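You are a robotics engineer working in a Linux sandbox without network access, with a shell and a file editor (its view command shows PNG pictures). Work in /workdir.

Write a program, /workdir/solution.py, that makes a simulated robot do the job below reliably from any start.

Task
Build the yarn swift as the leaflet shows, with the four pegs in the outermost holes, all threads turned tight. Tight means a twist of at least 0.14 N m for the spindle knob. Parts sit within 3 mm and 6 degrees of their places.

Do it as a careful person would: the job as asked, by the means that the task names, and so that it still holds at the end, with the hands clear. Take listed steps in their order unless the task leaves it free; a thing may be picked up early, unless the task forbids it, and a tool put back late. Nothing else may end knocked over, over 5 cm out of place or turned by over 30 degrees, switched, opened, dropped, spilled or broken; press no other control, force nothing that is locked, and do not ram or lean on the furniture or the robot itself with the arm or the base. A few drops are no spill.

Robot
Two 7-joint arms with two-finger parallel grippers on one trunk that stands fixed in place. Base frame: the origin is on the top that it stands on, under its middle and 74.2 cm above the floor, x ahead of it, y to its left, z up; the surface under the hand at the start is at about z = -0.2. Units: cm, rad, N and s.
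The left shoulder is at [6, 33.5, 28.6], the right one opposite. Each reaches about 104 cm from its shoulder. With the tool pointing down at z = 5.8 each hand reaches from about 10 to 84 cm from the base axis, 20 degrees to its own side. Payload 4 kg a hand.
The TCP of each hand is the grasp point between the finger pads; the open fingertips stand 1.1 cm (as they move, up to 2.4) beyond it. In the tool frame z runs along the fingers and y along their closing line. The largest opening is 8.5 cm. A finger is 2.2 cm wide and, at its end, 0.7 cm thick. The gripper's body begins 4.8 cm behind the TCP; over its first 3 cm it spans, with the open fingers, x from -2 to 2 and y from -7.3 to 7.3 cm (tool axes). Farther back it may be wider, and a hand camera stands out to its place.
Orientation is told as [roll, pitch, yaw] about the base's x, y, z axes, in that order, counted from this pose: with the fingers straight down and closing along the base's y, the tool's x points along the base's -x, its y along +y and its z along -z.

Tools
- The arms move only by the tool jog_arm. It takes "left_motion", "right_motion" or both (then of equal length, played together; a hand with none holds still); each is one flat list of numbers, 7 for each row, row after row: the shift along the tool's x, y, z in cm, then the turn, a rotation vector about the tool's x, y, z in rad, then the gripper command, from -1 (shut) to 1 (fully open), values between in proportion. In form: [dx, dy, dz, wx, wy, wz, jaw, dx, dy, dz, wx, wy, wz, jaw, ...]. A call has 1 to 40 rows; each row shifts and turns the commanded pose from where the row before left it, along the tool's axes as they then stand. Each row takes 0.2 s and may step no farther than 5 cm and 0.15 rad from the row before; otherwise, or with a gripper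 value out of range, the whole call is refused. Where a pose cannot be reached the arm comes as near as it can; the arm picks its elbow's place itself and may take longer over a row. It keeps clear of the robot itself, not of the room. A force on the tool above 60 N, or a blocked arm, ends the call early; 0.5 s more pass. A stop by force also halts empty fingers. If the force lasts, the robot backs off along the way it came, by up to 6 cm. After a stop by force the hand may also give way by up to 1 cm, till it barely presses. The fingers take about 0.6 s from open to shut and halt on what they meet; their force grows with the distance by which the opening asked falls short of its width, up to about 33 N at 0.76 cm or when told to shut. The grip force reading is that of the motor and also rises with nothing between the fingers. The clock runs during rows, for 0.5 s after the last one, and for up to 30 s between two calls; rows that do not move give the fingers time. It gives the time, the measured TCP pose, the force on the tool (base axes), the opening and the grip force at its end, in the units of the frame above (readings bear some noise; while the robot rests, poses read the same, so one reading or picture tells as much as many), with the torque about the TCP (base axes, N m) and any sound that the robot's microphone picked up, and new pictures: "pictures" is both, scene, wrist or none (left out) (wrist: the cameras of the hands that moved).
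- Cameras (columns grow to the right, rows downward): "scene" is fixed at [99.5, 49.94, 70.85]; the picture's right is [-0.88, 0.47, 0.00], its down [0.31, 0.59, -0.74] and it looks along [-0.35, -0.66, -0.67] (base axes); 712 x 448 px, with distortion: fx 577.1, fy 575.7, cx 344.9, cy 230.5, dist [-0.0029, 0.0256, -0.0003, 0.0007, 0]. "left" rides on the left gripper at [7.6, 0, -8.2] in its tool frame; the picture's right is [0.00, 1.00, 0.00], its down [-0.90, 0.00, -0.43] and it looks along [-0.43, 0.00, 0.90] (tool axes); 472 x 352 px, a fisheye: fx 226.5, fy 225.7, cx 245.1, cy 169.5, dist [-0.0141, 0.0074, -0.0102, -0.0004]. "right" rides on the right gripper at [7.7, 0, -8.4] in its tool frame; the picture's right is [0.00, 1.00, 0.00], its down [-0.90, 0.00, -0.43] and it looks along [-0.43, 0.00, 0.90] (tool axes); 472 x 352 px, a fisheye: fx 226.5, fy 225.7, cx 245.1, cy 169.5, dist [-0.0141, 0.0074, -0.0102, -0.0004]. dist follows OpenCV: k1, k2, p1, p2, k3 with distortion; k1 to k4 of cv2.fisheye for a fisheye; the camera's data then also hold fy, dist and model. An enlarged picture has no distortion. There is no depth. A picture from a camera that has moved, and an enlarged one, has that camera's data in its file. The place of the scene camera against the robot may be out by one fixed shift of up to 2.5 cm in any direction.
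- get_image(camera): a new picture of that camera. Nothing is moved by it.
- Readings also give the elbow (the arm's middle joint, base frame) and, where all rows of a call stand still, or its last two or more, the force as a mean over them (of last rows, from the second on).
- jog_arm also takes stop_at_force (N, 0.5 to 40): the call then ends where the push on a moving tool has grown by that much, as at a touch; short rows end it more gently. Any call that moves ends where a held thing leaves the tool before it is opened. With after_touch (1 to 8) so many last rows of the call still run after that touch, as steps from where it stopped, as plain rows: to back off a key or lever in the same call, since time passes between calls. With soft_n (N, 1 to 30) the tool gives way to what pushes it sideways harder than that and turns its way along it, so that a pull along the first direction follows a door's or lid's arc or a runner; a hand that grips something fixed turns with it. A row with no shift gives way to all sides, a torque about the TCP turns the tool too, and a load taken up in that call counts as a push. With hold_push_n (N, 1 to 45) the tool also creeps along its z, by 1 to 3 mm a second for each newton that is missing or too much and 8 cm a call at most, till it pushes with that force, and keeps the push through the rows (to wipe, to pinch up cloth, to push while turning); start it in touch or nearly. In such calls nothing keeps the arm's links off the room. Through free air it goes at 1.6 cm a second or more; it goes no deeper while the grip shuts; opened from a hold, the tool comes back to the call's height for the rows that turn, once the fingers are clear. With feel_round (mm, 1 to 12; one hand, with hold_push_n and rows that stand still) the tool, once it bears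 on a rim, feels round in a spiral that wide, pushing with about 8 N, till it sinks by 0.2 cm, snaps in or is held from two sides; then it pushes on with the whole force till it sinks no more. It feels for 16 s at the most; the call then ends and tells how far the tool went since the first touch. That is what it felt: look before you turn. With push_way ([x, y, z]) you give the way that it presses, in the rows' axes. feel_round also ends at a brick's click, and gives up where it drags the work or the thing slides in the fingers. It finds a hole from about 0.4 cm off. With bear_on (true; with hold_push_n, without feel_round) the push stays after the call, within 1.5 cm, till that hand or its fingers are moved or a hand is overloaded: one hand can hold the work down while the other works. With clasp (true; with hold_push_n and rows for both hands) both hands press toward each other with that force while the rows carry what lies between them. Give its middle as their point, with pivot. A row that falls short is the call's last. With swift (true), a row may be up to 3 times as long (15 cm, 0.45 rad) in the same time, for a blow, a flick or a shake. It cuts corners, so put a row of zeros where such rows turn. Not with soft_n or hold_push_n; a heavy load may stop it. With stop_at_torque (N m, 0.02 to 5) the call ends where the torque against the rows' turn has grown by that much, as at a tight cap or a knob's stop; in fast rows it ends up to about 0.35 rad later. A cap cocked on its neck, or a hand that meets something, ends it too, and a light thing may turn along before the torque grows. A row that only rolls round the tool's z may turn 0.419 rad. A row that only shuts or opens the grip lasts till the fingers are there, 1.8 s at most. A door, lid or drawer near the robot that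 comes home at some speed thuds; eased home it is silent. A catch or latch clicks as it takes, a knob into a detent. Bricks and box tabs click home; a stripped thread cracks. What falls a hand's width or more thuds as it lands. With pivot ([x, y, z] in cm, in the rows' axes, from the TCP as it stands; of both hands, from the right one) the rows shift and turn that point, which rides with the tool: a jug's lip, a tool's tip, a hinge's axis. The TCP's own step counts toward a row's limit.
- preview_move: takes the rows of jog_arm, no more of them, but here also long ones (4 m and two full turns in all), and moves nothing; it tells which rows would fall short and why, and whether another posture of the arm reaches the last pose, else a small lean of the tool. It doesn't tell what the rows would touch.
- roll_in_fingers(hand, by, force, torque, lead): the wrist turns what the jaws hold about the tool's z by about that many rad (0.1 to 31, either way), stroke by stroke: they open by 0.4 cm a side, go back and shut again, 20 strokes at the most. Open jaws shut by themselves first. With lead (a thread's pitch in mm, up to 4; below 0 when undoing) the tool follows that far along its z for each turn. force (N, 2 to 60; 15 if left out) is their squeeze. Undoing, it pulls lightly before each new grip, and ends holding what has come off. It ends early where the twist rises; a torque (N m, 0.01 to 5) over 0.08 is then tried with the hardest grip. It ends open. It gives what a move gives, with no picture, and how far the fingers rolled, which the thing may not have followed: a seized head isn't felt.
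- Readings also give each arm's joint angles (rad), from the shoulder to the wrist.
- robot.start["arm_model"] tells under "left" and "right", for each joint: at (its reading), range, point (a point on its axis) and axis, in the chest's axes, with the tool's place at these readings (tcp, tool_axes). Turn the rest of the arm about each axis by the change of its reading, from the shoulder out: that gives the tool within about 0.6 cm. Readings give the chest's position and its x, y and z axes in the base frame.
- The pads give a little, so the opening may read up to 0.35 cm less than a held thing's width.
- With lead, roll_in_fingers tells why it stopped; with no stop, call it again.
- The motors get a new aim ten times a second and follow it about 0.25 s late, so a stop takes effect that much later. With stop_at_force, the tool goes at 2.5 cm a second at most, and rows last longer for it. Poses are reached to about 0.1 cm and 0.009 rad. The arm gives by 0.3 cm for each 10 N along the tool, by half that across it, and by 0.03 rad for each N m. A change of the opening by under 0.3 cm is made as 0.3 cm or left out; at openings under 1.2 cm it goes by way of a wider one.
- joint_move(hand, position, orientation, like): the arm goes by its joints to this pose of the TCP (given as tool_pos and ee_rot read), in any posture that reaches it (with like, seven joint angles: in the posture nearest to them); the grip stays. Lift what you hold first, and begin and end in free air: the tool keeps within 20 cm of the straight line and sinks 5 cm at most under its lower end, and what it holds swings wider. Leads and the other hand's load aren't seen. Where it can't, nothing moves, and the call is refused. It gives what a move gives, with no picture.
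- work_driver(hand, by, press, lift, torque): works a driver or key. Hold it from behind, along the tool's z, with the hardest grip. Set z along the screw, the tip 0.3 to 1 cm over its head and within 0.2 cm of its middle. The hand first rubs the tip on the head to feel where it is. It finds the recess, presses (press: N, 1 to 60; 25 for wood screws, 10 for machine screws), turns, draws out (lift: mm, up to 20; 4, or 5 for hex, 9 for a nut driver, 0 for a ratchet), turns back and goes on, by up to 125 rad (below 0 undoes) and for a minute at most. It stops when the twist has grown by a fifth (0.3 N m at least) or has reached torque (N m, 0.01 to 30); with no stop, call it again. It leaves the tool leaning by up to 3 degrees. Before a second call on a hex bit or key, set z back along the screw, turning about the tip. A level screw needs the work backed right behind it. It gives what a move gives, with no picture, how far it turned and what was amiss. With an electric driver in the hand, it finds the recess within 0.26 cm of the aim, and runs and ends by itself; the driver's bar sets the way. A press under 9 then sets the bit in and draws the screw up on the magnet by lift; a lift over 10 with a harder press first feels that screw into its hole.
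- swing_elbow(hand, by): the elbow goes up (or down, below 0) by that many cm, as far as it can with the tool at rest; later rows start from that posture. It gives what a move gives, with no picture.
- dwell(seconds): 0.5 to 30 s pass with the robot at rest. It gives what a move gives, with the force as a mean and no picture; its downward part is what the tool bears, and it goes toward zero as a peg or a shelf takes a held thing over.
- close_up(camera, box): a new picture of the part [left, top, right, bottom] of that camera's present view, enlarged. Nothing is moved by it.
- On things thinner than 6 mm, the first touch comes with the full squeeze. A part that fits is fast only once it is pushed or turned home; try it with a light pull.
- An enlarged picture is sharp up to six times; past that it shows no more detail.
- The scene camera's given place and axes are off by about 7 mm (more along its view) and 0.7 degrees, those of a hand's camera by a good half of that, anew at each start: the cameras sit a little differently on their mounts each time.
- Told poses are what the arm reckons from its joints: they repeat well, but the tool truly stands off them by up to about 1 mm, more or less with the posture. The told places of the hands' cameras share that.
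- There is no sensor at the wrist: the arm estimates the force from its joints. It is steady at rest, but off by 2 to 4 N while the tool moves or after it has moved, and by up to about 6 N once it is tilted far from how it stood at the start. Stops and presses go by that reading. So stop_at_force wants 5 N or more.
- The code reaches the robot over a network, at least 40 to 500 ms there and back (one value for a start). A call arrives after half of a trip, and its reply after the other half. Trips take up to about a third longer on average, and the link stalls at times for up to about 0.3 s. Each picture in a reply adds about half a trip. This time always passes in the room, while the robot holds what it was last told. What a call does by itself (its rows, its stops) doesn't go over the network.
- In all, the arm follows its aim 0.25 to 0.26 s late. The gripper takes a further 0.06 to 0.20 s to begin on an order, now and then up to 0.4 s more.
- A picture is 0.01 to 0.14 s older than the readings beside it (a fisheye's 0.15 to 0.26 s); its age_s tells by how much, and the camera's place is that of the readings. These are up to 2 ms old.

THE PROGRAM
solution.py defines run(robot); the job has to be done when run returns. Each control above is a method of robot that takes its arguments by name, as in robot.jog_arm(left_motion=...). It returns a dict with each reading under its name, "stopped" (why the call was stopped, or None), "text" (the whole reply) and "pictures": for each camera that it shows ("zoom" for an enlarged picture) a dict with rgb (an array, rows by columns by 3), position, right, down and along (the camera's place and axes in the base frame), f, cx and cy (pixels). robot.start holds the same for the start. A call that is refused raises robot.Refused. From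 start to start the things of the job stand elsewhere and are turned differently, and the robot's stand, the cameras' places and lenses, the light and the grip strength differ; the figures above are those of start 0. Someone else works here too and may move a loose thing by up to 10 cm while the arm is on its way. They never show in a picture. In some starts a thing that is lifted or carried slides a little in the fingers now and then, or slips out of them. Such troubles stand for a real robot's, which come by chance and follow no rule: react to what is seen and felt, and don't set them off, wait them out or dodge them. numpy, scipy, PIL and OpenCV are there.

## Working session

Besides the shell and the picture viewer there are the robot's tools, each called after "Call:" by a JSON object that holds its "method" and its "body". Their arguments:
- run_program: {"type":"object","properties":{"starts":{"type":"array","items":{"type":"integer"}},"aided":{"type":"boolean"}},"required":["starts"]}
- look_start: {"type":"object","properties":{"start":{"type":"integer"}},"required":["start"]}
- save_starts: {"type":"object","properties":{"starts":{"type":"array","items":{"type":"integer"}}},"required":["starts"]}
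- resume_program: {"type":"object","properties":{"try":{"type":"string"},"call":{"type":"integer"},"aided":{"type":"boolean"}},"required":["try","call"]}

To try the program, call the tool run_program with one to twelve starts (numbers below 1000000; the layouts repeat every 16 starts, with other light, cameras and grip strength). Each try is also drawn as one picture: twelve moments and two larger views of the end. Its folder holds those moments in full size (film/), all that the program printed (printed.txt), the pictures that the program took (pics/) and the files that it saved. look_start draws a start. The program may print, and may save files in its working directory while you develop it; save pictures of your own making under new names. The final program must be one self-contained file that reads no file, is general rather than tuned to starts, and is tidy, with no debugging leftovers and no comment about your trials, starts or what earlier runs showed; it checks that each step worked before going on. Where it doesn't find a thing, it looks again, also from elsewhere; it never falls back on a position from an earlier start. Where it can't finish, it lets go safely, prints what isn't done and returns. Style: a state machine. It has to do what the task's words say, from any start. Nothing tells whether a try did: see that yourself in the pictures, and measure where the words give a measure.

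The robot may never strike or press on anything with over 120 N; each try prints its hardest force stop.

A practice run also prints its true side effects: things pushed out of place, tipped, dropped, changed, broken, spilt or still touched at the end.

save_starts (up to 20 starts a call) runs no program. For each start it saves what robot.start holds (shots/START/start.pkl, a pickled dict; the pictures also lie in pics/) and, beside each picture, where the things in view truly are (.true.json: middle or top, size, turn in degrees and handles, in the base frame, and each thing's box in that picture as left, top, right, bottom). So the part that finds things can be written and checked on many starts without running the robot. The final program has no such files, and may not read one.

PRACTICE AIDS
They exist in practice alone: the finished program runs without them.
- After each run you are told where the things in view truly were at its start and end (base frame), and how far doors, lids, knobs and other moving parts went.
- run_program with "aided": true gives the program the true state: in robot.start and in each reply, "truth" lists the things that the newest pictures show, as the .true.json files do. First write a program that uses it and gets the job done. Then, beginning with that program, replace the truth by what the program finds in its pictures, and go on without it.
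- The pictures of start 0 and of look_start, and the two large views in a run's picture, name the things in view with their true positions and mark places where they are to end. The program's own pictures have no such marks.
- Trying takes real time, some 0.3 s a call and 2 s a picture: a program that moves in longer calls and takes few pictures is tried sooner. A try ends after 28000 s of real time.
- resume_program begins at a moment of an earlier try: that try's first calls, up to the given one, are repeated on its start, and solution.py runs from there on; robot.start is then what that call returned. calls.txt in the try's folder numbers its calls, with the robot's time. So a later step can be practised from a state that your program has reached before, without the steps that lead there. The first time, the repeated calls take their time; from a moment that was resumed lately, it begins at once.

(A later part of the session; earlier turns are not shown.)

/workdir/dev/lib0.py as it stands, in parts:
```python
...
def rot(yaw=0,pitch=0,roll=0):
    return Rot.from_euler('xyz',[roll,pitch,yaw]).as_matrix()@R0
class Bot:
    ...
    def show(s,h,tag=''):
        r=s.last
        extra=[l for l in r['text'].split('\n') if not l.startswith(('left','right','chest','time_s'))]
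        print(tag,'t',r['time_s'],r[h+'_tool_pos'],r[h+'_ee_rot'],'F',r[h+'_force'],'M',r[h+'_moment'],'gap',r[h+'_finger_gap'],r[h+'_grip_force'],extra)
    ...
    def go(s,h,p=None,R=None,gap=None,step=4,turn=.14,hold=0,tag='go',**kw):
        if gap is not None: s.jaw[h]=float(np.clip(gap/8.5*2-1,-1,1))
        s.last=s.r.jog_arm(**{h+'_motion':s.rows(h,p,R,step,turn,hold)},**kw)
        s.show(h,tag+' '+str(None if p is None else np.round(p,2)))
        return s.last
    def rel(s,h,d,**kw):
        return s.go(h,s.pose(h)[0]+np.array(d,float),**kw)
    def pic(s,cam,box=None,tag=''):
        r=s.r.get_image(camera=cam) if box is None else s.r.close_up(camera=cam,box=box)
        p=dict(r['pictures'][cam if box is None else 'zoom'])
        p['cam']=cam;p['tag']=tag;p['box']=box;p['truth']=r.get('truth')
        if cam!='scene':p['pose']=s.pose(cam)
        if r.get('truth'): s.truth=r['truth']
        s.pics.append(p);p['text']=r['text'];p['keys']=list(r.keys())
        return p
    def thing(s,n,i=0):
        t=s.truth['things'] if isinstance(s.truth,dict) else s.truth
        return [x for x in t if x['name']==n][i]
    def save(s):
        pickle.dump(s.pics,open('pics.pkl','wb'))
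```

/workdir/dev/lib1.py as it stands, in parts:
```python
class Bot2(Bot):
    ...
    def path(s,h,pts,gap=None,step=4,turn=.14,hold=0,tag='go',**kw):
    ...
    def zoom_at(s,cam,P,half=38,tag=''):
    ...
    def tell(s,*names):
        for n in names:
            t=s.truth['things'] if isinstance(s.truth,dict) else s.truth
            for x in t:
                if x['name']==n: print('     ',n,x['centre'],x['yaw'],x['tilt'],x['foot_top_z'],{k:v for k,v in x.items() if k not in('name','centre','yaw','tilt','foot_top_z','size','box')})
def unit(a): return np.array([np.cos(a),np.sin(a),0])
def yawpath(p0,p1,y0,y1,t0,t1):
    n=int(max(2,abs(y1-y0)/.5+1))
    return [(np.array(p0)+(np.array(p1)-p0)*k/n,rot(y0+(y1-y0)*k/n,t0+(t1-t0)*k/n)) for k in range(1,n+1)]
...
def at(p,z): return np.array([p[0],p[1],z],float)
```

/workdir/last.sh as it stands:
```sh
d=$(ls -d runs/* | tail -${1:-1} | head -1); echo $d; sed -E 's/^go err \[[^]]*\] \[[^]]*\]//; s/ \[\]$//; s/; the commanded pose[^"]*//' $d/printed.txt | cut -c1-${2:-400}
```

Call:
{"method": "resume_program", "body": {"try": "008_start14", "call": 101, "aided": true}}

```text
start 14: the program ran to its end; ended at 386 s after 10 calls; force stops 0; side effects: none; picture: runs/009_start14/film.png
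truly, at the start (base frame, cm): cross foot middle [68.0, -36.4, 1.6], turned 90.0 degrees; spacer bush middle [63.5, -27.3, 2.0], turned 80.0 degrees; dark swift arm middle [53.4, -31.1, 1.6], turned 90.0 degrees; pale swift arm middle [46.4, -31.1, 1.6], turned 90.0 degrees; nylon collar middle [61.3, -14.1, 1.2], turned -64.0 degrees; yarn peg middle [67.9, 22.7, 6.4], turned 90.0 degrees; yarn peg middle [61.3, 22.7, 6.4], turned 90.0 degrees; yarn peg middle [54.7, 22.8, 6.4], turned 90.0 degrees; yarn peg middle [48.1, 22.8, 6.4], turned 90.0 degrees; spindle knob middle [73.2, -27.7, 1.7], turned 34.0 degrees; yarn swift leaflet middle [27.7, -31.4, 13.6], turned 93.0 degrees; swift base middle [57.9, 1.8, 5.0], turned 90.0 degrees; yarn swift project board middle [57.8, -12.3, 1.2], turned 90.0 degrees; duster middle [40.5, 43.7, 1.3], its own corners [[46.2, 41.6, 1.0], [45.7, 49.8, -0.2], [32.4, 37.2, -0.2], [37.6, 30.0, 0.0]], 32% lying open
truly, at the end (base frame, cm): cross foot middle [57.9, 1.7, 1.6], turned -1.0 degrees; spacer bush middle [57.9, 1.6, 3.9], turned 93.0 degrees; dark swift arm middle [57.9, 1.7, 6.2], turned 134.0 degrees; pale swift arm middle [57.9, 1.7, 6.1], turned 44.0 degrees; nylon collar middle [57.9, 1.7, 7.6], turned -64.0 degrees; yarn peg middle [67.9, 22.7, 6.4], turned 90.0 degrees; yarn peg middle [61.3, 22.7, 6.4], turned 90.0 degrees; yarn peg middle [54.7, 22.8, 6.4], turned 90.0 degrees; yarn peg middle [48.1, 22.8, 6.4], turned 90.0 degrees; spindle knob middle [57.9, 1.7, 9.3], turned 25.0 degrees; swift base middle [57.9, 1.7, 5.0], turned 88.0 degrees; yarn swift project board middle [57.8, -12.3, 1.2], turned 90.0 degrees; duster middle [40.5, 43.7, 1.3], its own corners [[46.2, 41.6, 1.0], [45.7, 49.8,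 -0.2], [32.4, 37.2, -0.2], [37.6, 30.0, 0.0]], 32% lying open; yarn swift leaflet middle [27.7, -31.4, 13.6], turned 93.0 degrees
roll t 197.7 [58.04, 1.72, 11.78] [-0.001, 0.0, 1.555] F [-0.6, 1.1, 0.1] M [-0.34, 0.12, 0.01] gap 4.76 0.1 ['fingers rolled: 6.301', 'strokes: 3']
      spindle knob [57.9, 1.7, 10.0] 41.0 0 [8.9, 11.0] {}
      swift base [57.9, 1.7, 5.0] 90.0 0 [0.7, 9.4] {}
      pale swift arm [58.0, 1.7, 6.1] 45.0 0 [5.2, 7.1] {}
      nylon collar [58.0, 1.7, 7.6] -63.0 0 [7.1, 8.0] {}
roll t 259.1 [58.0, 1.64, 11.6] [0.003, 0.0, 0.676] F [-1.7, 1.6, 1.7] M [-0.18, -0.25, 0.1] gap 4.76 0.1 ['fingers rolled: 13.439', 'strokes: 5']
      spindle knob [57.9, 1.7, 9.7] -7.0 0 [8.7, 10.8] {}
      swift base [57.9, 1.7, 5.0] 88.0 0 [0.7, 9.4] {}
      pale swift arm [57.9, 1.6, 6.1] 44.0 0 [5.2, 7.1] {}
      nylon collar [57.9, 1.7, 7.6] -64.0 0 [7.1, 8.0] {}
roll t 319.4 [57.99, 1.62, 11.5] [0.004, -0.012, 0.668] F [-0.9, 0.2, 1.3] M [0.06, -0.21, 0.06] gap 4.76 0.0 ['fingers rolled: 12.566', 'strokes: 5']
      spindle knob [57.9, 1.7, 9.5] -7.0 0 [8.5, 10.5] {}
      swift base [57.9, 1.7, 5.0] 88.0 0 [0.7, 9.4] {}
      pale swift arm [57.9, 1.7, 6.1] 44.0 0 [5.2, 7.1] {}
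      nylon collar [57.9, 1.7, 7.6] -64.0 0 [7.1, 8.0] {}
roll t 352.8 [58.0, 1.61, 11.44] [-0.007, -0.014, 0.953] F [1.0, 2.1, -0.7] M [-0.3, -0.15, -0.01] gap 4.76 0.0 ['fingers rolled: 6.004', 'strokes: 3']
      spindle knob [57.9, 1.7, 9.4] 9.0 0 [8.3, 10.4] {}
      swift base [57.9, 1.7, 5.0] 88.0 0 [0.7, 9.4] {}
      pale swift arm [57.9, 1.6, 6.1] 44.0 0 [5.2, 7.1] {}
      nylon collar [57.9, 1.7, 7.6] -64.0 0 [7.1, 8.0] {}
roll t 385.6 [57.95, 1.65, 11.32] [-0.016, -0.009, 1.229] F [-0.3, 0.6, 0.6] M [-0.1, -0.11, 0.25] gap 4.76 0.0 ['fingers rolled: 6.004', 'strokes: 3']
      spindle knob [57.9, 1.7, 9.3] 25.0 0 [8.2, 10.3] {}
      swift base [57.9, 1.7, 5.0] 88.0 0 [0.7, 9.4] {}
      pale swift arm [57.9, 1.7, 6.1] 44.0 0 [5.2, 7.1] {}
      nylon collar [57.9, 1.7, 7.6] -64.0 0 [7.1, 8.0] {}
dict_keys(['stopped', 'text', 'time_s', 'left_tool_pos', 'left_ee_rot', 'left_force', 'left_mean force', 'left_moment', 'left_finger_gap', 'left_grip_force', 'left_joint angles', 'left_elbow', 'right_tool_pos', 'right_ee_rot', 'right_force', 'right_mean force', 'right_moment', 'right_finger_gap', 'right_grip_force', 'right_joint angles', 'right_elbow', 'chest position', 'chest axes', 'fingers rolled', 'strokes', 'truth', 'pictures'])
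```

```bash
cd /workdir; ./last.sh 1 700
```

```text
runs/009_start14
roll t 197.7 [58.04, 1.72, 11.78] [-0.001, 0.0, 1.555] F [-0.6, 1.1, 0.1] M [-0.34, 0.12, 0.01] gap 4.76 0.1 ['fingers rolled: 6.301', 'strokes: 3']
      spindle knob [57.9, 1.7, 10.0] 41.0 0 [8.9, 11.0] {}
      swift base [57.9, 1.7, 5.0] 90.0 0 [0.7, 9.4] {}
      pale swift arm [58.0, 1.7, 6.1] 45.0 0 [5.2, 7.1] {}
      nylon collar [58.0, 1.7, 7.6] -63.0 0 [7.1, 8.0] {}
roll t 259.1 [58.0, 1.64, 11.6] [0.003, 0.0, 0.676] F [-1.7, 1.6, 1.7] M [-0.18, -0.25, 0.1] gap 4.76 0.1 ['fingers rolled: 13.439', 'strokes: 5']
      spindle knob [57.9, 1.7, 9.7] -7.0 0 [8.7, 10.8] {}
      swift base [57.9, 1.7, 5.0] 88.0 0 [0.7, 9.4] {}
      pale swift arm [57.9, 1.6, 6.1] 44.0 0 [5.2, 7.1] {}
      nylon collar [57.9, 1.7, 7.6] -64.0 0 [7.1, 8.0] {}
roll t 319.4 [57.99, 1.62, 11.5] [0.004, -0.012, 0.668] F [-0.9, 0.2, 1.3] M [0.06, -0.21, 0.06] gap 4.76 0.0 ['fingers rolled: 12.566', 'strokes: 5']
      spindle knob [57.9, 1.7, 9.5] -7.0 0 [8.5, 10.5] {}
      swift base [57.9, 1.7, 5.0] 88.0 0 [0.7, 9.4] {}
      pale swift arm [57.9, 1.7, 6.1] 44.0 0 [5.2, 7.1] {}
      nylon collar [57.9, 1.7, 7.6] -64.0 0 [7.1, 8.0] {}
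roll t 352.8 [58.0, 1.61, 11.44] [-0.007, -0.014, 0.953] F [1.0, 2.1, -0.7] M [-0.3, -0.15, -0.01] gap 4.76 0.0 ['fingers rolled: 6.004', 'strokes: 3']
      spindle knob [57.9, 1.7, 9.4] 9.0 0 [8.3, 10.4] {}
      swift base [57.9, 1.7, 5.0] 88.0 0 [0.7, 9.4] {}
      pale swift arm [57.9, 1.6, 6.1] 44.0 0 [5.2, 7.1] {}
      nylon collar [57.9, 1.7, 7.6] -64.0 0 [7.1, 8.0] {}
roll t 385.6 [57.95, 1.65, 11.32] [-0.016, -0.009, 1.229] F [-0.3, 0.6, 0.6] M [-0.1, -0.11, 0.25] gap 4.76 0.0 ['fingers rolled: 6.004', 'strokes: 3']
      spindle knob [57.9, 1.7, 9.3] 25.0 0 [8.2, 10.3] {}
      swift base [57.9, 1.7, 5.0] 88.0 0 [0.7, 9.4] {}
      pale swift arm [57.9, 1.7, 6.1] 44.0 0 [5.2, 7.1] {}
      nylon collar [57.9, 1.7, 7.6] -64.0 0 [7.1, 8.0] {}
dict_keys(['stopped', 'text', 'time_s', 'left_tool_pos', 'left_ee_rot', 'left_force', 'left_mean force', 'left_moment', 'left_finger_gap', 'left_grip_force', 'left_joint angles', 'left_elbow', 'right_tool_pos', 'right_ee_rot', 'right_force', 'right_mean force', 'right_moment', 'right_finger_gap', 'right_grip_force', 'right_joint angles', 'right_elbow', 'chest position', 'chest axes', 'fingers rolled', 'strokes', 'truth', 'pictures'])
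```

```bash
cd /workdir; tail -4 runs/009*/calls.txt; cat > dev/e4.py <<'E'
def run(robot):
  b=Bot2(robot); h='right'
  try:
    N=('spindle knob','swift base','pale swift arm','nylon collar')
    b.jaw[h]=.12
    b.go(h,[58,1.68,11.1],rot(-.3))
    for i in range(3):
        b.last=robot.roll_in_fingers(hand=h,by=(12,3,1)[i],force=15,torque=(0.2,.2,.4)[i],lead=1.25); b.show(h,'roll')
        b.pic(h); b.tell(*N)
    b.zoom_at(h,[58,1.7,8.5])
  finally:
    b.save()
E
cat dev/lib0.py dev/lib1.py dev/e4.py > solution.py
```

```text
108 352.8 s roll_in_fingers
109 353.2 s get_image
110 385.6 s roll_in_fingers
111 386.0 s get_image
```

Call:
{"method": "resume_program", "body": {"try": "009_start14", "call": 111, "aided": true}}

```text
start 14: the program ran to its end; ended at 414 s after 8 calls; force stops 0; side effects: none; picture: runs/010_start14/film.png
truly, at the start (base frame, cm): cross foot middle [68.0, -36.4, 1.6], turned 90.0 degrees; spacer bush middle [63.5, -27.3, 2.0], turned 80.0 degrees; dark swift arm middle [53.4, -31.1, 1.6], turned 90.0 degrees; pale swift arm middle [46.4, -31.1, 1.6], turned 90.0 degrees; nylon collar middle [61.3, -14.1, 1.2], turned -64.0 degrees; yarn peg middle [67.9, 22.7, 6.4], turned 90.0 degrees; yarn peg middle [61.3, 22.7, 6.4], turned 90.0 degrees; yarn peg middle [54.7, 22.8, 6.4], turned 90.0 degrees; yarn peg middle [48.1, 22.8, 6.4], turned 90.0 degrees; spindle knob middle [73.2, -27.7, 1.7], turned 34.0 degrees; yarn swift leaflet middle [27.7, -31.4, 13.6], turned 93.0 degrees; swift base middle [57.9, 1.8, 5.0], turned 90.0 degrees; yarn swift project board middle [57.8, -12.3, 1.2], turned 90.0 degrees; duster middle [40.5, 43.7, 1.3], its own corners [[46.2, 41.6, 1.0], [45.7, 49.8, -0.2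], [32.4, 37.2, -0.2], [37.6, 30.0, 0.0]], 32% lying open
truly, at the end (base frame, cm): cross foot middle [60.7, 1.6, 1.6], turned -2.0 degrees; dark swift arm middle [60.8, 1.6, 6.2], turned 131.0 degrees; pale swift arm middle [60.8, 1.6, 6.1], turned 40.0 degrees; nylon collar middle [60.8, 1.6, 7.6], turned -67.0 degrees; yarn peg middle [67.9, 22.7, 6.4], turned 90.0 degrees; yarn peg middle [61.3, 22.7, 6.4], turned 90.0 degrees; yarn peg middle [54.7, 22.8, 6.4], turned 90.0 degrees; yarn peg middle [48.1, 22.8, 6.4], turned 90.0 degrees; spindle knob middle [60.7, 1.6, 9.3], turned 17.0 degrees; swift base middle [60.7, 1.6, 5.0], turned 88.0 degrees; yarn swift project board middle [57.8, -12.3, 1.2], turned 90.0 degrees; duster middle [40.5, 43.7, 1.3], its own corners [[46.2, 41.6, 1.0], [45.7, 49.8, -0.2], [32.4, 37.2, -0.2], [37.6, 30.0, 0.0]], 32% lying open; yarn swift leaflet middle [27.7, -31.4, 13.6], turned 93.0 degrees
go err [-0.03  0.05  0.1 ] [ -1.  -7. 342.] t 389.5 [57.97, 1.73, 11.2] [0.0, -0.007, 0.042] F [-0.1, 1.9, 0.2] M [-0.28, 0.11, 0.06] gap 4.76 0.1 []
roll t 407.0 [58.05, 1.62, 11.04] [0.003, 0.011, -3.103] F [-0.1, 1.1, 2.7] M [-0.18, -0.08, 0.12] gap 0.0 27.4 ['fingers rolled: 0.0', 'strokes: 0', 'stopped: the grip shut on nothing']
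      spindle knob [60.7, 1.6, 9.3] 17.0 0 [8.2, 10.3] {}
      swift base [60.7, 1.6, 5.0] 88.0 0 [0.7, 9.4] {}
      pale swift arm [60.8, 1.6, 6.1] 40.0 0 [5.2, 7.1] {}
      nylon collar [60.8, 1.6, 7.6] -67.0 0 [7.1, 8.0] {}
roll t 409.9 [58.05, 1.62, 11.05] [0.003, 0.011, -3.103] F [-0.1, 0.9, 2.6] M [-0.15, -0.1, 0.12] gap 0.0 27.2 ['fingers rolled: 0.0', 'strokes: 0', 'stopped: the jaws are shut, and hold nothing']
      spindle knob [60.7, 1.6, 9.3] 17.0 0 [8.2, 10.3] {}
      swift base [60.7, 1.6, 5.0] 88.0 0 [0.7, 9.4] {}
      pale swift arm [60.8, 1.6, 6.1] 40.0 0 [5.2, 7.1] {}
      nylon collar [60.8, 1.6, 7.6] -67.0 0 [7.1, 8.0] {}
roll t 412.8 [58.05, 1.62, 11.05] [0.003, 0.011, -3.103] F [-0.2, 1.1, 2.5] M [-0.18, -0.11, 0.11] gap 0.0 27.2 ['fingers rolled: 0.0', 'strokes: 0', 'stopped: the jaws are shut, and hold nothing']
      spindle knob [60.7, 1.6, 9.3] 17.0 0 [8.2, 10.3] {}
      swift base [60.7, 1.6, 5.0] 88.0 0 [0.7, 9.4] {}
      pale swift arm [60.8, 1.6, 6.1] 40.0 0 [5.2, 7.1] {}
      nylon collar [60.8, 1.6, 7.6] -67.0 0 [7.1, 8.0] {}
```

```bash
cd /workdir; cat > dev/e4.py <<'E'
def run(robot):
  b=Bot2(robot); h='right'
  try:
    N=('spindle knob','swift base','pale swift arm')
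    J=lambda g:g/8.5*2-1
    def rows(r,tag,**kw):
        t=time.time()
        b.last=robot.jog_arm(right_motion=[float(x) for a in r for x in a],**kw); b.show(h,tag); print('    j',b.last[h+'_joint angles'],round(time.time()-t,1))
    for i in range(12):
        j=b.last[h+'_joint angles'][6]
        n=int((j+2.6)/.4)
        g=J(3.0)
        try:
            rows([[0,0,0,0,0,0,g]]*(i>0)+[[0,0,.008,0,0,.4,g]]*n,'turn',**({'stop_at_torque':.15} if i>5 else {}))
        except robot.Refused as e:
            print('refused',e)
            rows([[0,0,0,0,0,0,g]]*(i>0)+[[0,0,.008*n,0,0,0,g]]+[[0,0,0,0,0,.4,g]]*n,'turn',**({'stop_at_torque':.15} if i>5 else {}))
        stop=b.last['stopped']
        b.truth=b.last['truth']; b.tell(*N)
        n=int((2.6-b.last[h+'_joint angles'][6])/.4+.1)
        rows([[0,0,0,0,0,0,J(4.6)]]+[[0,0,0,0,0,-.4,J(4.6)]]*n,'back')
        if b.thing('spindle knob')['foot_top_z'][0]<8.15: break
    for i in range(2):
        b.last=robot.roll_in_fingers(hand=h,by=(12,1)[i],force=15,torque=(0.2,.3)[i],lead=1.25); b.show(h,'roll')
        b.pic(h); b.tell(*N)
    b.zoom_at(h,[58,1.7,8.5])
  finally:
    b.save()
E
cat dev/lib0.py dev/lib1.py dev/e4.py > solution.py
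```

```text
(no output)
```

Call:
{"method": "resume_program", "body": {"try": "008_start14", "call": 101, "aided": true}}

```text
start 14: the program ran to its end; ended at 325 s after 29 calls; force stops 0; side effects: none; picture: runs/011_start14/film.png
truly, at the start (base frame, cm): cross foot middle [68.0, -36.4, 1.6], turned 90.0 degrees; spacer bush middle [63.5, -27.3, 2.0], turned 80.0 degrees; dark swift arm middle [53.4, -31.1, 1.6], turned 90.0 degrees; pale swift arm middle [46.4, -31.1, 1.6], turned 90.0 degrees; nylon collar middle [61.3, -14.1, 1.2], turned -64.0 degrees; yarn peg middle [67.9, 22.7, 6.4], turned 90.0 degrees; yarn peg middle [61.3, 22.7, 6.4], turned 90.0 degrees; yarn peg middle [54.7, 22.8, 6.4], turned 90.0 degrees; yarn peg middle [48.1, 22.8, 6.4], turned 90.0 degrees; spindle knob middle [73.2, -27.7, 1.7], turned 34.0 degrees; yarn swift leaflet middle [27.7, -31.4, 13.6], turned 93.0 degrees; swift base middle [57.9, 1.8, 5.0], turned 90.0 degrees; yarn swift project board middle [57.8, -12.3, 1.2], turned 90.0 degrees; duster middle [40.5, 43.7, 1.3], its own corners [[46.2, 41.6, 1.0], [45.7, 49.8, -0.2], [32.4, 37.2, -0.2], [37.6, 30.0, 0.0]], 32% lying open
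truly, at the end (base frame, cm): cross foot middle [58.0, 1.8, 1.6], turned -82.0 degrees; dark swift arm middle [58.0, 1.8, 6.2], turned 55.0 degrees; pale swift arm middle [58.0, 1.8, 6.1], turned -35.0 degrees; nylon collar middle [58.0, 1.7, 7.6], turned -143.0 degrees; yarn peg middle [67.9, 22.7, 6.4], turned 90.0 degrees; yarn peg middle [61.3, 22.7, 6.4], turned 90.0 degrees; yarn peg middle [54.7, 22.8, 6.4], turned 90.0 degrees; yarn peg middle [48.1, 22.8, 6.4], turned 90.0 degrees; spindle knob middle [58.0, 1.8, 9.3], turned -90.0 degrees; swift base middle [58.0, 1.8, 5.0], turned 7.0 degrees; yarn swift project board middle [57.8, -12.3, 1.2], turned 90.0 degrees; duster middle [40.5, 43.7, 1.3], its own corners [[46.2, 41.6, 1.0], [45.7, 49.8, -0.2], [32.4, 37.2, -0.2], [37.6, 30.0, 0.0]], 32% lying open; yarn swift leaflet middle [27.7, -31.4, 13.6], turned 93.0 degrees
 3.2
turn t 258.0 [58.11, 1.76, 11.04] [-0.003, 0.002, 2.044] F [-0.9, 1.9, 2.7] M [0.0, -0.13, -0.09] gap 3.16 17.1 []
    j [0.988, 1.086, 1.042, 1.07, -0.887, 1.398, -1.21] 16.7
      spindle knob [58.1, 1.7, 9.4] -162.0 0 [8.4, 10.5] {}
      swift base [58.1, 1.7, 5.0] 88.0 0 [0.7, 9.4] {}
      pale swift arm [58.0, 1.7, 6.1] 43.0 0 [5.2, 7.1] {}
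back t 262.5 [58.11, 1.67, 10.97] [0.002, 0.0, -0.632] F [0.4, 0.5, 0.5] M [-0.06, 0.05, 0.01] gap 4.59 0.0 []
    j [0.22, 1.131, -1.023, 1.019, 0.902, 1.389, 1.457] 5.4
turn t 264.3 [58.13, 1.7, 11.03] [0.0, 0.005, -1.019] F [-0.8, -0.2, 2.0] M [0.18, -0.08, -0.02] gap 3.2 16.8 ['stopped in row 3 (right hand): the torque grew by the amount asked; the commanded pose is now the measured one']
    j [0.288, 1.045, -0.766, 1.019, 0.667, 1.295, 1.175] 4.1
      spindle knob [58.0, 1.7, 9.4] 176.0 0 [8.4, 10.5] {}
      swift base [58.0, 1.7, 5.0] 89.0 0 [0.7, 9.4] {}
      pale swift arm [58.0, 1.7, 6.1] 43.0 0 [5.2, 7.1] {}
back t 267.1 [58.13, 1.69, 10.98] [0.005, 0.003, 0.187] F [0.4, -0.6, 1.1] M [0.27, 0.14, -0.01] gap 4.62 0.1 []
    j [0.211, 1.15, -1.072, 1.012, 0.941, 1.415, 2.265] 3.2
turn t 268.9 [58.08, 1.73, 10.93] [0.002, 0.011, -0.183] F [0.0, 0.4, -0.4] M [-0.11, 0.42, -0.05] gap 3.09 19.6 ['stopped in row 3 (right hand): the torque grew by the amount asked; the commanded pose is now the measured one']
    j [0.271, 1.072, -0.834, 1.009, 0.724, 1.326, 1.988] 3.9
      spindle knob [58.1, 1.8, 9.4] 154.0 0 [8.4, 10.5] {}
      swift base [58.1, 1.8, 5.0] 89.0 0 [0.7, 9.4] {}
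      pale swift arm [58.0, 1.7, 6.1] 43.0 0 [5.2, 7.1] {}
back t 270.6 [58.1, 1.68, 10.88] [0.005, 0.003, 0.221] F [0.3, -0.6, 0.2] M [0.01, 0.1, 0.23] gap 4.69 0.1 []
    j [0.204, 1.161, -1.096, 1.014, 0.963, 1.424, 2.29] 2.9
roll t 315.6 [58.11, 1.73, 10.86] [-0.007, 0.0, -2.995] F [0.5, 0.1, 1.1] M [-0.15, 0.09, 0.03] gap 4.79 0.0 ['fingers rolled: 8.901', 'strokes: 5', 'stopped: the twist at the wrist rose to the torque asked for']
      spindle knob [58.0, 1.8, 9.3] -33.0 0 [8.2, 10.3] {}
      swift base [58.0, 1.8, 5.0] 63.0 0 [0.7, 9.4] {}
      pale swift arm [58.0, 1.8, 6.1] 20.0 0 [5.2, 7.1] {}
roll t 323.5 [58.14, 1.71, 10.86] [-0.007, -0.007, 2.292] F [0.2, 0.7, 1.1] M [-0.1, -0.02, 0.32] gap 4.76 0.1 ['fingers rolled: 0.995', 'strokes: 1']
      spindle knob [58.0, 1.8, 9.3] -90.0 0 [8.2, 10.3] {}
      swift base [58.0, 1.8, 5.0] 7.0 0 [0.7, 9.4] {}
      pale swift arm [58.0, 1.8, 6.1] -35.0 0 [5.2, 7.1] {}
```

```bash
cd /workdir; ./last.sh 1 500
```

```text
runs/011_start14
turn t 178.3 [58.07, 1.71, 11.78] [0.0, -0.002, 1.511] F [-0.8, -1.6, 1.3] M [-0.07, 0.22, 0.07] gap 3.09 19.3
    j [0.977, 1.068, 1.016, 1.059, -0.857, 1.405, -1.758] 14.1
      spindle knob [58.0, 1.8, 10.1] -138.0 0 [9.0, 11.1] {}
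      swift base [58.0, 1.8, 5.0] 88.0 0 [0.7, 9.4] {}
      pale swift arm [57.9, 1.8, 6.1] 44.0 0 [5.2, 7.1] {}
back t 182.8 [58.14, 1.67, 11.79] [0.002, 0.001, -0.77] F [0.1, 0.3, 0.2] M [-0.13, 0.03, 0.22] gap 4.56 0.1
    j [0.216, 1.131, -1.054, 1.007, 0.92, 1.417, 1.318] 4.6
turn t 187.3 [58.12, 1.86, 11.73] [-0.002, -0.004, 1.91] F [0.4, 1.8, 1.3] M [-0.09, 0.1, 0.12] gap 3.2 17.4
    j [0.981, 1.075, 1.031, 1.054, -0.874, 1.412, -1.354] 13.5
      spindle knob [58.1, 1.8, 10.0] 15.0 0 [8.9, 11.0] {}
      swift base [58.0, 1.8, 5.0] 88.0 0 [0.7, 9.4] {}
      pale swift arm [58.0, 1.8, 6.1] 44.0 0 [5.2, 7.1] {}
back t 191.3 [58.12, 1.69, 11.67] [-0.002, -0.002, -0.77] F [-0.1, 0.9, 0.6] M [-0.29, 0.29, 0.17] gap 4.62 0.1
    j [0.227, 1.122, -1.021, 1.005, 0.894, 1.407, 1.326] 4.4
turn t 195.8 [58.1, 1.75, 11.64] [-0.003, 0.002, 1.909] F [-1.4, 0.5, 3.5] M [-0.37, -0.26, 0.22] gap 3.2 17.0
    j [0.972, 1.059, 0.988, 1.059, -0.833, 1.388, -1.37] 11.5
      spindle knob [58.0, 1.8, 9.9] 169.0 0 [8.9, 10.9] {}
      swift base [58.0, 1.8, 5.0] 88.0 0 [0.7, 9.4] {}
      pale swift arm [58.0, 1.8, 6.1] 44.0 0 [5.2, 7.1] {}
back t 200.5 [58.14, 1.73, 11.65] [0.001, -0.004, -0.368] F [0.3, 1.2, 0.5] M [-0.08, 0.15, 0.04] gap 4.69 0.0
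    j [0.232, 1.11, -0.991, 1.012, 0.869, 1.386, 1.735] 3.9
turn t 205.5 [58.11, 1.72, 11.55] [-0.001, -0.002, 1.909] F [1.1, -1.8, 3.3] M [0.26, 0.2, 0.17] gap 3.09 19.1
    j [0.97, 1.061, 0.991, 1.061, -0.84, 1.389, -1.365] 14.8
      spindle knob [58.0, 1.8, 9.8] -56.0 0 [8.8, 10.9] {}
      swift base [58.0, 1.8, 5.0] 88.0 0 [0.7, 9.4] {}
      pale swift arm [58.0, 1.8, 6.1] 44.0 0 [5.2, 7.1] {}
back t 210.3 [58.17, 1.69, 11.53] [0.001, -0.002, -0.372] F [-0.2, 2.0, -0.2] M [-0.25, -0.09, -0.06] gap 4.69 0.1
    j [0.232, 1.11, -0.984, 1.011, 0.864, 1.384, 1.737] 4.3
turn t 215.4 [58.09, 1.84, 11.44] [-0.003, 0.002, 1.909] F [-1.1, 0.5, 3.2] M [-0.09, 0.01, -0.03] gap 3.2 17.5
    j [0.974, 1.065, 0.993, 1.061, -0.84, 1.386, -1.368] 13.3
      spindle knob [58.0, 1.8, 9.8] 75.0 0 [8.7, 10.8] {}
      swift base [58.0, 1.8, 5.0] 88.0 0 [0.7, 9.4] {}
      pale swift arm [58.0, 1.8, 6.1] 44.0 0 [5.2, 7.1] {}
back t 220.0 [58.13, 1.75, 11.42] [0.002, -0.002, -0.368] F [-1.3, 1.2, -0.2] M [-0.09, -0.27, 0.04] gap 4.62 0.0
    j [0.234, 1.11, -0.979, 1.014, 0.86, 1.379, 1.738] 5.3
turn t 224.8 [58.1, 1.78, 11.31] [-0.004, 0.002, 1.911] F [0.4, -0.3, 2.5] M [-0.06, 0.25, 0.34] gap 3.16 17.1
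    j [0.974, 1.066, 0.995, 1.063, -0.843, 1.386, -1.363] 13.3
      spindle knob [58.0, 1.8, 9.7] -154.0 0 [8.6, 10.7] {}
      swift base [58.0, 1.8, 5.0] 88.0 0 [0.7, 9.4] {}
      pale swift arm [58.0, 1.8, 6.1] 44.0 0 [5.2, 7.1] {}
back t 229.8 [58.13, 1.72, 11.29] [0.0, -0.002, -0.374] F [-1.9, 0.0, -0.4] M [-0.01, -0.31, 0.21] gap 4.62 0.1
    j [0.234, 1.11, -0.981, 1.014, 0.862, 1.379, 1.733] 4.3
turn t 234.6 [58.09, 1.8, 11.25] [-0.002, -0.002, 1.909] F [0.4, -0.6, 1.5] M [0.03, 0.04, -0.09] gap 3.13 20.1
    j [0.972, 1.066, 0.991, 1.065, -0.843, 1.382, -1.365] 12.5
      spindle knob [58.0, 1.8, 9.6] -24.0 0 [8.6, 10.7] {}
      swift base [58.0, 1.8, 5.0] 88.0 0 [0.7, 9.4] {}
      pale swift arm [58.0, 1.8, 6.1] 44.0 0 [5.2, 7.1] {}
back t 239.3 [58.12, 1.75, 11.25] [0.002, -0.002, -0.368] F [-0.3, -0.8, 0.4] M [0.05, 0.03, 0.15] gap 4.56 0.0
    j [0.232, 1.112, -0.983, 1.016, 0.864, 1.377, 1.737] 4.5
turn t 244.2 [58.1, 1.78, 11.14] [-0.002, -0.002, 1.909] F [0.4, 1.2, 4.5] M [-0.27, 0.3, 0.27] gap 3.2 17.6
    j [0.974, 1.07, 0.998, 1.066, -0.85, 1.384, -1.36] 14.1
      spindle knob [58.0, 1.8, 9.5] 106.0 0 [8.5, 10.6] {}
      swift base [58.0, 1.8, 5.0] 88.0 0 [0.7, 9.4] {}
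      pale swift arm [58.0, 1.8, 6.1] 44.0 0 [5.2, 7.1] {}
back t 248.4 [58.12, 1.69, 11.09] [0.002, -0.003, -0.768] F [0.2, 2.1, 2.3] M [-0.32, 0.04, 0.02] gap 4.62 0.1
    j [0.218, 1.136, -1.047, 1.018, 0.925, 1.403, 1.311] 5.0
turn t 250.2 [58.09, 1.75, 11.09] [0.0, 0.002, -1.035] F [0.0, 0.3, 0.8] M [-0.08, -0.18, 0.04] gap 3.2 17.4 ['stopped in row 3 (right hand): the torque grew by the amount asked
    j [0.264, 1.075, -0.864, 1.016, 0.757, 1.333, 1.117] 4.2
      spindle knob [58.0, 1.8, 9.5] 91.0 0 [8.5, 10.6] {}
      swift base [58.0, 1.8, 5.0] 89.0 0 [0.7, 9.4] {}
      pale swift arm [58.0, 1.8, 6.1] 44.0 0 [5.2, 7.1] {}
back t 252.8 [58.13, 1.73, 11.1] [0.002, 0.0, 0.166] F [-0.3, 0.7, -0.3] M [-0.03, -0.16, 0.14] gap 4.62 0.1
    j [0.188, 1.208, -1.222, 1.011, 1.077, 1.487, 2.194] 3.2
turn t 258.0 [58.11, 1.76, 11.04] [-0.003, 0.002, 2.044] F [-0.9, 1.9, 2.7] M [0.0, -0.13, -0.09] gap 3.16 17.1
    j [0.988, 1.086, 1.042, 1.07, -0.887, 1.398, -1.21] 16.7
      spindle knob [58.1, 1.7, 9.4] -162.0 0 [8.4, 10.5] {}
      swift base [58.1, 1.7, 5.0] 88.0 0 [0.7, 9.4] {}
      pale swift arm [58.0, 1.7, 6.1] 43.0 0 [5.2, 7.1] {}
back t 262.5 [58.11, 1.67, 10.97] [0.002, 0.0, -0.632] F [0.4, 0.5, 0.5] M [-0.06, 0.05, 0.01] gap 4.59 0.0
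    j [0.22, 1.131, -1.023, 1.019, 0.902, 1.389, 1.457] 5.4
turn t 264.3 [58.13, 1.7, 11.03] [0.0, 0.005, -1.019] F [-0.8, -0.2, 2.0] M [0.18, -0.08, -0.02] gap 3.2 16.8 ['stopped in row 3 (right hand): the torque grew by the amount asked
    j [0.288, 1.045, -0.766, 1.019, 0.667, 1.295, 1.175] 4.1
      spindle knob [58.0, 1.7, 9.4] 176.0 0 [8.4, 10.5] {}
      swift base [58.0, 1.7, 5.0] 89.0 0 [0.7, 9.4] {}
      pale swift arm [58.0, 1.7, 6.1] 43.0 0 [5.2, 7.1] {}
back t 267.1 [58.13, 1.69, 10.98] [0.005, 0.003, 0.187] F [0.4, -0.6, 1.1] M [0.27, 0.14, -0.01] gap 4.62 0.1
    j [0.211, 1.15, -1.072, 1.012, 0.941, 1.415, 2.265] 3.2
turn t 268.9 [58.08, 1.73, 10.93] [0.002, 0.011, -0.183] F [0.0, 0.4, -0.4] M [-0.11, 0.42, -0.05] gap 3.09 19.6 ['stopped in row 3 (right hand): the torque grew by the amount asked
    j [0.271, 1.072, -0.834, 1.009, 0.724, 1.326, 1.988] 3.9
      spindle knob [58.1, 1.8, 9.4] 154.0 0 [8.4, 10.5] {}
      swift base [58.1, 1.8, 5.0] 89.0 0 [0.7, 9.4] {}
      pale swift arm [58.0, 1.7, 6.1] 43.0 0 [5.2, 7.1] {}
back t 270.6 [58.1, 1.68, 10.88] [0.005, 0.003, 0.221] F [0.3, -0.6, 0.2] M [0.01, 0.1, 0.23] gap 4.69 0.1
    j [0.204, 1.161, -1.096, 1.014, 0.963, 1.424, 2.29] 2.9
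roll t 315.6 [58.11, 1.73, 10.86] [-0.007, 0.0, -2.995] F [0.5, 0.1, 1.1] M [-0.15, 0.09, 0.03] gap 4.79 0.0 ['fingers rolled: 8.901', 'strokes: 5', 'stopped: the twist at the wrist rose to the torque asked for']
      spindle knob [58.0, 1.8, 9.3] -33.0 0 [8.2, 10.3] {}
      swift base [58.0, 1.8, 5.0] 63.0 0 [0.7, 9.4] {}
      pale swift arm [58.0, 1.8, 6.1] 20.0 0 [5.2, 7.1] {}
roll t 323.5 [58.14, 1.71, 10.86] [-0.007, -0.007, 2.292] F [0.2, 0.7, 1.1] M [-0.1, -0.02, 0.32] gap 4.76 0.1 ['fingers rolled: 0.995', 'strokes: 1']
      spindle knob [58.0, 1.8, 9.3] -90.0 0 [8.2, 10.3] {}
      swift base [58.0, 1.8, 5.0] 7.0 0 [0.7, 9.4] {}
      pale swift arm [58.0, 1.8, 6.1] -35.0 0 [5.2, 7.1] {}
```

```bash
cd /workdir; cat > dev/e5.py <<'E'
def run(robot):
  b=Bot2(robot); h='right'
  try:
    b.go(h,None,rot(-3.1),turn=.14)
    b.go(h,gap=5); b.rel(h,[0,0,8])
    b.path(h,yawpath(b.cmd[h][0],[60,-25,20],-3.1,-1,0,0))
    h='left'
    b.go(h,[58,22,22],rot(0)); b.pic(h)
    pegs=[b.thing('yarn peg',i) for i in range(4)]
    S=np.array(b.thing('swift base')['centre'])
    for k,(depth,ang) in enumerate(((3.3,45),(0.3,135))):
        t=pegs[k]; c=np.array(t['centre']); top=t['foot_top_z'][1]
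        # find the hole
        H=S+17.3*unit(np.radians(ang))
        b.go(h,at(H,12)+[4,0,0],rot(0),gap=4)
        p=b.zoom_at(h,at(H,7.1),half=50,tag='hole')
        import cv2
        g=cv2.GaussianBlur(p['rgb'].astype(np.float32).sum(2),(0,0),2)
        b.go(h,at(c,top+4),gap=4.5)
        b.zoom_at(h,at(c,top-2),half=60,tag='peg')
        b.go(h,at(c,top-depth),step=1,stop_at_force=8)
        b.go(h,gap=0)
        b.go(h,at(c,top-depth+2.5),step=.3,stop_at_force=25)
        b.go(h,at(c,top-depth+12),step=2)
        b.pic(h,tag='held'); b.zoom_at(h,b.cmd[h][0]-[0,0,8-depth],tag='held'); b.tell('yarn peg')
        b.zoom_at('scene',b.cmd[h][0]-[0,0,3],half=30)
        b.go(h,at(H,top-depth+12),step=2)
        b.go(h,at(H,7.1+10.6-depth+.4),step=2)
        b.zoom_at(h,at(H,7.1),tag='over');b.tell('yarn peg','pale swift arm')
        b.go(h,at(H,7.1+10.6-depth-2.2),step=.2,stop_at_force=5)
        b.zoom_at(h,at(H,7.1),tag='in');b.tell('yarn peg','pale swift arm','dark swift arm','swift base')
        b.go(h,gap=4.5); b.rel(h,[0,0,8]); b.pic(h);b.tell('yarn peg','pale swift arm','dark swift arm','swift base')
        b.go(h,at(S+17.3*unit(np.radians(135)),22)+[4,0,0])
  finally:
    b.save()
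E
cat dev/lib0.py dev/lib1.py dev/e5.py > solution.py
```

```text
(no output)
```

Call:
{"method": "resume_program", "body": {"try": "008_start14", "call": 101, "aided": true}}

```text
start 14: the program ran to its end; ended at 254 s after 48 calls; force stops 0; side effects: none; picture: runs/012_start14/film.png
truly, at the start (base frame, cm): cross foot middle [68.0, -36.4, 1.6], turned 90.0 degrees; spacer bush middle [63.5, -27.3, 2.0], turned 80.0 degrees; dark swift arm middle [53.4, -31.1, 1.6], turned 90.0 degrees; pale swift arm middle [46.4, -31.1, 1.6], turned 90.0 degrees; nylon collar middle [61.3, -14.1, 1.2], turned -64.0 degrees; yarn peg middle [67.9, 22.7, 6.4], turned 90.0 degrees; yarn peg middle [61.3, 22.7, 6.4], turned 90.0 degrees; yarn peg middle [54.7, 22.8, 6.4], turned 90.0 degrees; yarn peg middle [48.1, 22.8, 6.4], turned 90.0 degrees; spindle knob middle [73.2, -27.7, 1.7], turned 34.0 degrees; yarn swift leaflet middle [27.7, -31.4, 13.6], turned 93.0 degrees; swift base middle [57.9, 1.8, 5.0], turned 90.0 degrees; yarn swift project board middle [57.8, -12.3, 1.2], turned 90.0 degrees; duster middle [40.5, 43.7, 1.3], its own corners [[46.2, 41.6, 1.0], [45.7, 49.8, -0.2], [32.4, 37.2, -0.2], [37.6, 30.0, 0.0]], 32% lying open
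truly, at the end (base frame, cm): cross foot middle [58.0, 1.7, 1.6], turned 0.0 degrees; spacer bush middle [57.9, 1.7, 3.9], turned 94.0 degrees; dark swift arm middle [57.9, 1.7, 6.2], turned 135.0 degrees; pale swift arm middle [57.9, 1.7, 6.1], turned 44.0 degrees; nylon collar middle [58.0, 1.7, 7.6], turned -64.0 degrees; yarn peg middle [66.1, 10.9, 1.7], turned 147.0 degrees; yarn peg middle [55.6, 17.4, 1.7], turned -90.0 degrees; yarn peg middle [54.7, 22.8, 6.4], turned 90.0 degrees; yarn peg middle [48.1, 22.8, 6.4], turned 90.0 degrees; spindle knob middle [57.9, 1.8, 10.1], turned -47.0 degrees; yarn swift project board middle [57.8, -12.3, 1.2], turned 90.0 degrees; swift base middle [57.9, 1.8, 5.0], turned 90.0 degrees; yarn swift leaflet middle [27.7, -31.4, 13.6], turned 93.0 degrees; duster middle [40.5, 43.7, 1.3], its own corners [[46.2, 41.6, 1.0], [45.7, 49.8, -0.2], [32.4, 37.2, -0.2], [37.6, 30.0, 0.0]], 32% lying open
0.14] [ 0.  0. -2.] t 238.4 [61.32, 22.77, 23.44] [0.0, 0.0, -0.002] F [-0.1, 1.1, -0.8] M [-0.23, -0.04, -0.18] gap 1.77 35.0 []
      yarn peg [67.4, 9.1, 8.1] -47.0 91 [6.5, 9.6] {}
      yarn peg [61.3, 22.8, 18.3] 90.0 0 [13.0, 23.6] {}
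      yarn peg [54.7, 22.8, 6.4] 90.0 0 [1.1, 11.6] {}
      yarn peg [48.1, 22.8, 6.4] 90.0 0 [1.1, 11.6] {}
go err [-0.03  0.07  0.01] [-0. -2. -2.] t 243.2 [45.74, 14.1, 23.31] [0.0, -0.002, -0.002] F [0.7, 0.7, -1.5] M [0.06, 0.04, -0.15] gap 1.77 34.6 []
go err [-0.09  0.05  0.05] [-0. -2. -2.] t 244.7 [45.68, 14.08, 17.85] [0.0, -0.002, -0.002] F [0.4, 0.7, -1.8] M [-0.06, 0.01, -0.21] gap 1.77 34.5 []
      yarn peg [67.4, 9.1, 8.1] -47.0 91 [6.5, 9.6] {}
      yarn peg [45.7, 14.1, 12.8] 90.0 0 [7.6, 18.1] {}
      yarn peg [54.7, 22.8, 6.4] 90.0 0 [1.1, 11.6] {}
      yarn peg [48.1, 22.8, 6.4] 90.0 0 [1.1, 11.6] {}
      pale swift arm [58.0, 1.7, 6.1] 44.0 0 [5.2, 7.1] {}
go err [-0.01  0.07  0.44] [ 0.  0. -2.] t 248.8 [45.76, 14.1, 15.64] [0.0, 0.0, -0.002] F [-0.4, -0.4, 0.6] M [0.12, -0.1, -0.1] gap 1.77 34.7 ["stopped in row 13 (left hand): the force on the tool changed by as much as was asked; the commanded pose now lies on the row's line, as far along as the tool got"]
      yarn peg [66.1, 10.9, 1.7] 147.0 91 [0.3, 3.0] {}
      yarn peg [45.7, 14.1, 10.6] 90.0 0 [5.3, 15.9] {}
      yarn peg [54.7, 22.8, 6.4] 90.0 0 [1.1, 11.6] {}
      yarn peg [48.1, 22.8, 6.4] 90.0 0 [1.1, 11.6] {}
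      pale swift arm [57.9, 1.7, 6.3] 44.0 6 [5.1, 7.5] {}
      dark swift arm [57.9, 1.8, 6.3] 134.0 6 [3.3, 9.3] {}
      swift base [57.9, 1.8, 5.0] 90.0 0 [0.7, 9.4] {}
go err [-0.01  0.   -0.01] [0. 0. 0.] t 250.6 [45.75, 14.1, 15.63] [0.0, 0.0, -0.002] F [-0.4, -0.3, -0.9] M [0.09, -0.11, -0.08] gap 4.49 0.1 ['heard: thud']
go err [-0.04 -0.02  0.  ] [-2. -2. -0.] t 252.0 [45.72, 14.08, 23.64] [-0.002, -0.002, -0.002] F [-0.8, 1.4, -1.6] M [-0.24, -0.21, -0.28] gap 4.49 0.1 []
      yarn peg [66.1, 10.9, 1.7] 147.0 91 [0.3, 3.0] {}
      yarn peg [55.6, 17.4, 1.7] -90.0 91 [0.2, 3.2] {}
      yarn peg [54.7, 22.8, 6.4] 90.0 0 [1.1, 11.6] {}
      yarn peg [48.1, 22.8, 6.4] 90.0 0 [1.1, 11.6] {}
      pale swift arm [57.9, 1.7, 6.1] 44.0 0 [5.2, 7.1] {}
      dark swift arm [57.9, 1.7, 6.2] 135.0 0 [5.2, 7.1] {}
      swift base [57.9, 1.8, 5.0] 90.0 0 [0.7, 9.4] {}
go err [-0.01  0.01 -0.11] [0. 2. 1.] t 253.8 [49.76, 14.04, 21.89] [0.0, 0.002, -0.001] F [-0.9, -0.4, 0.2] M [-0.16, -0.28, -0.06] gap 4.49 0.0 []
```

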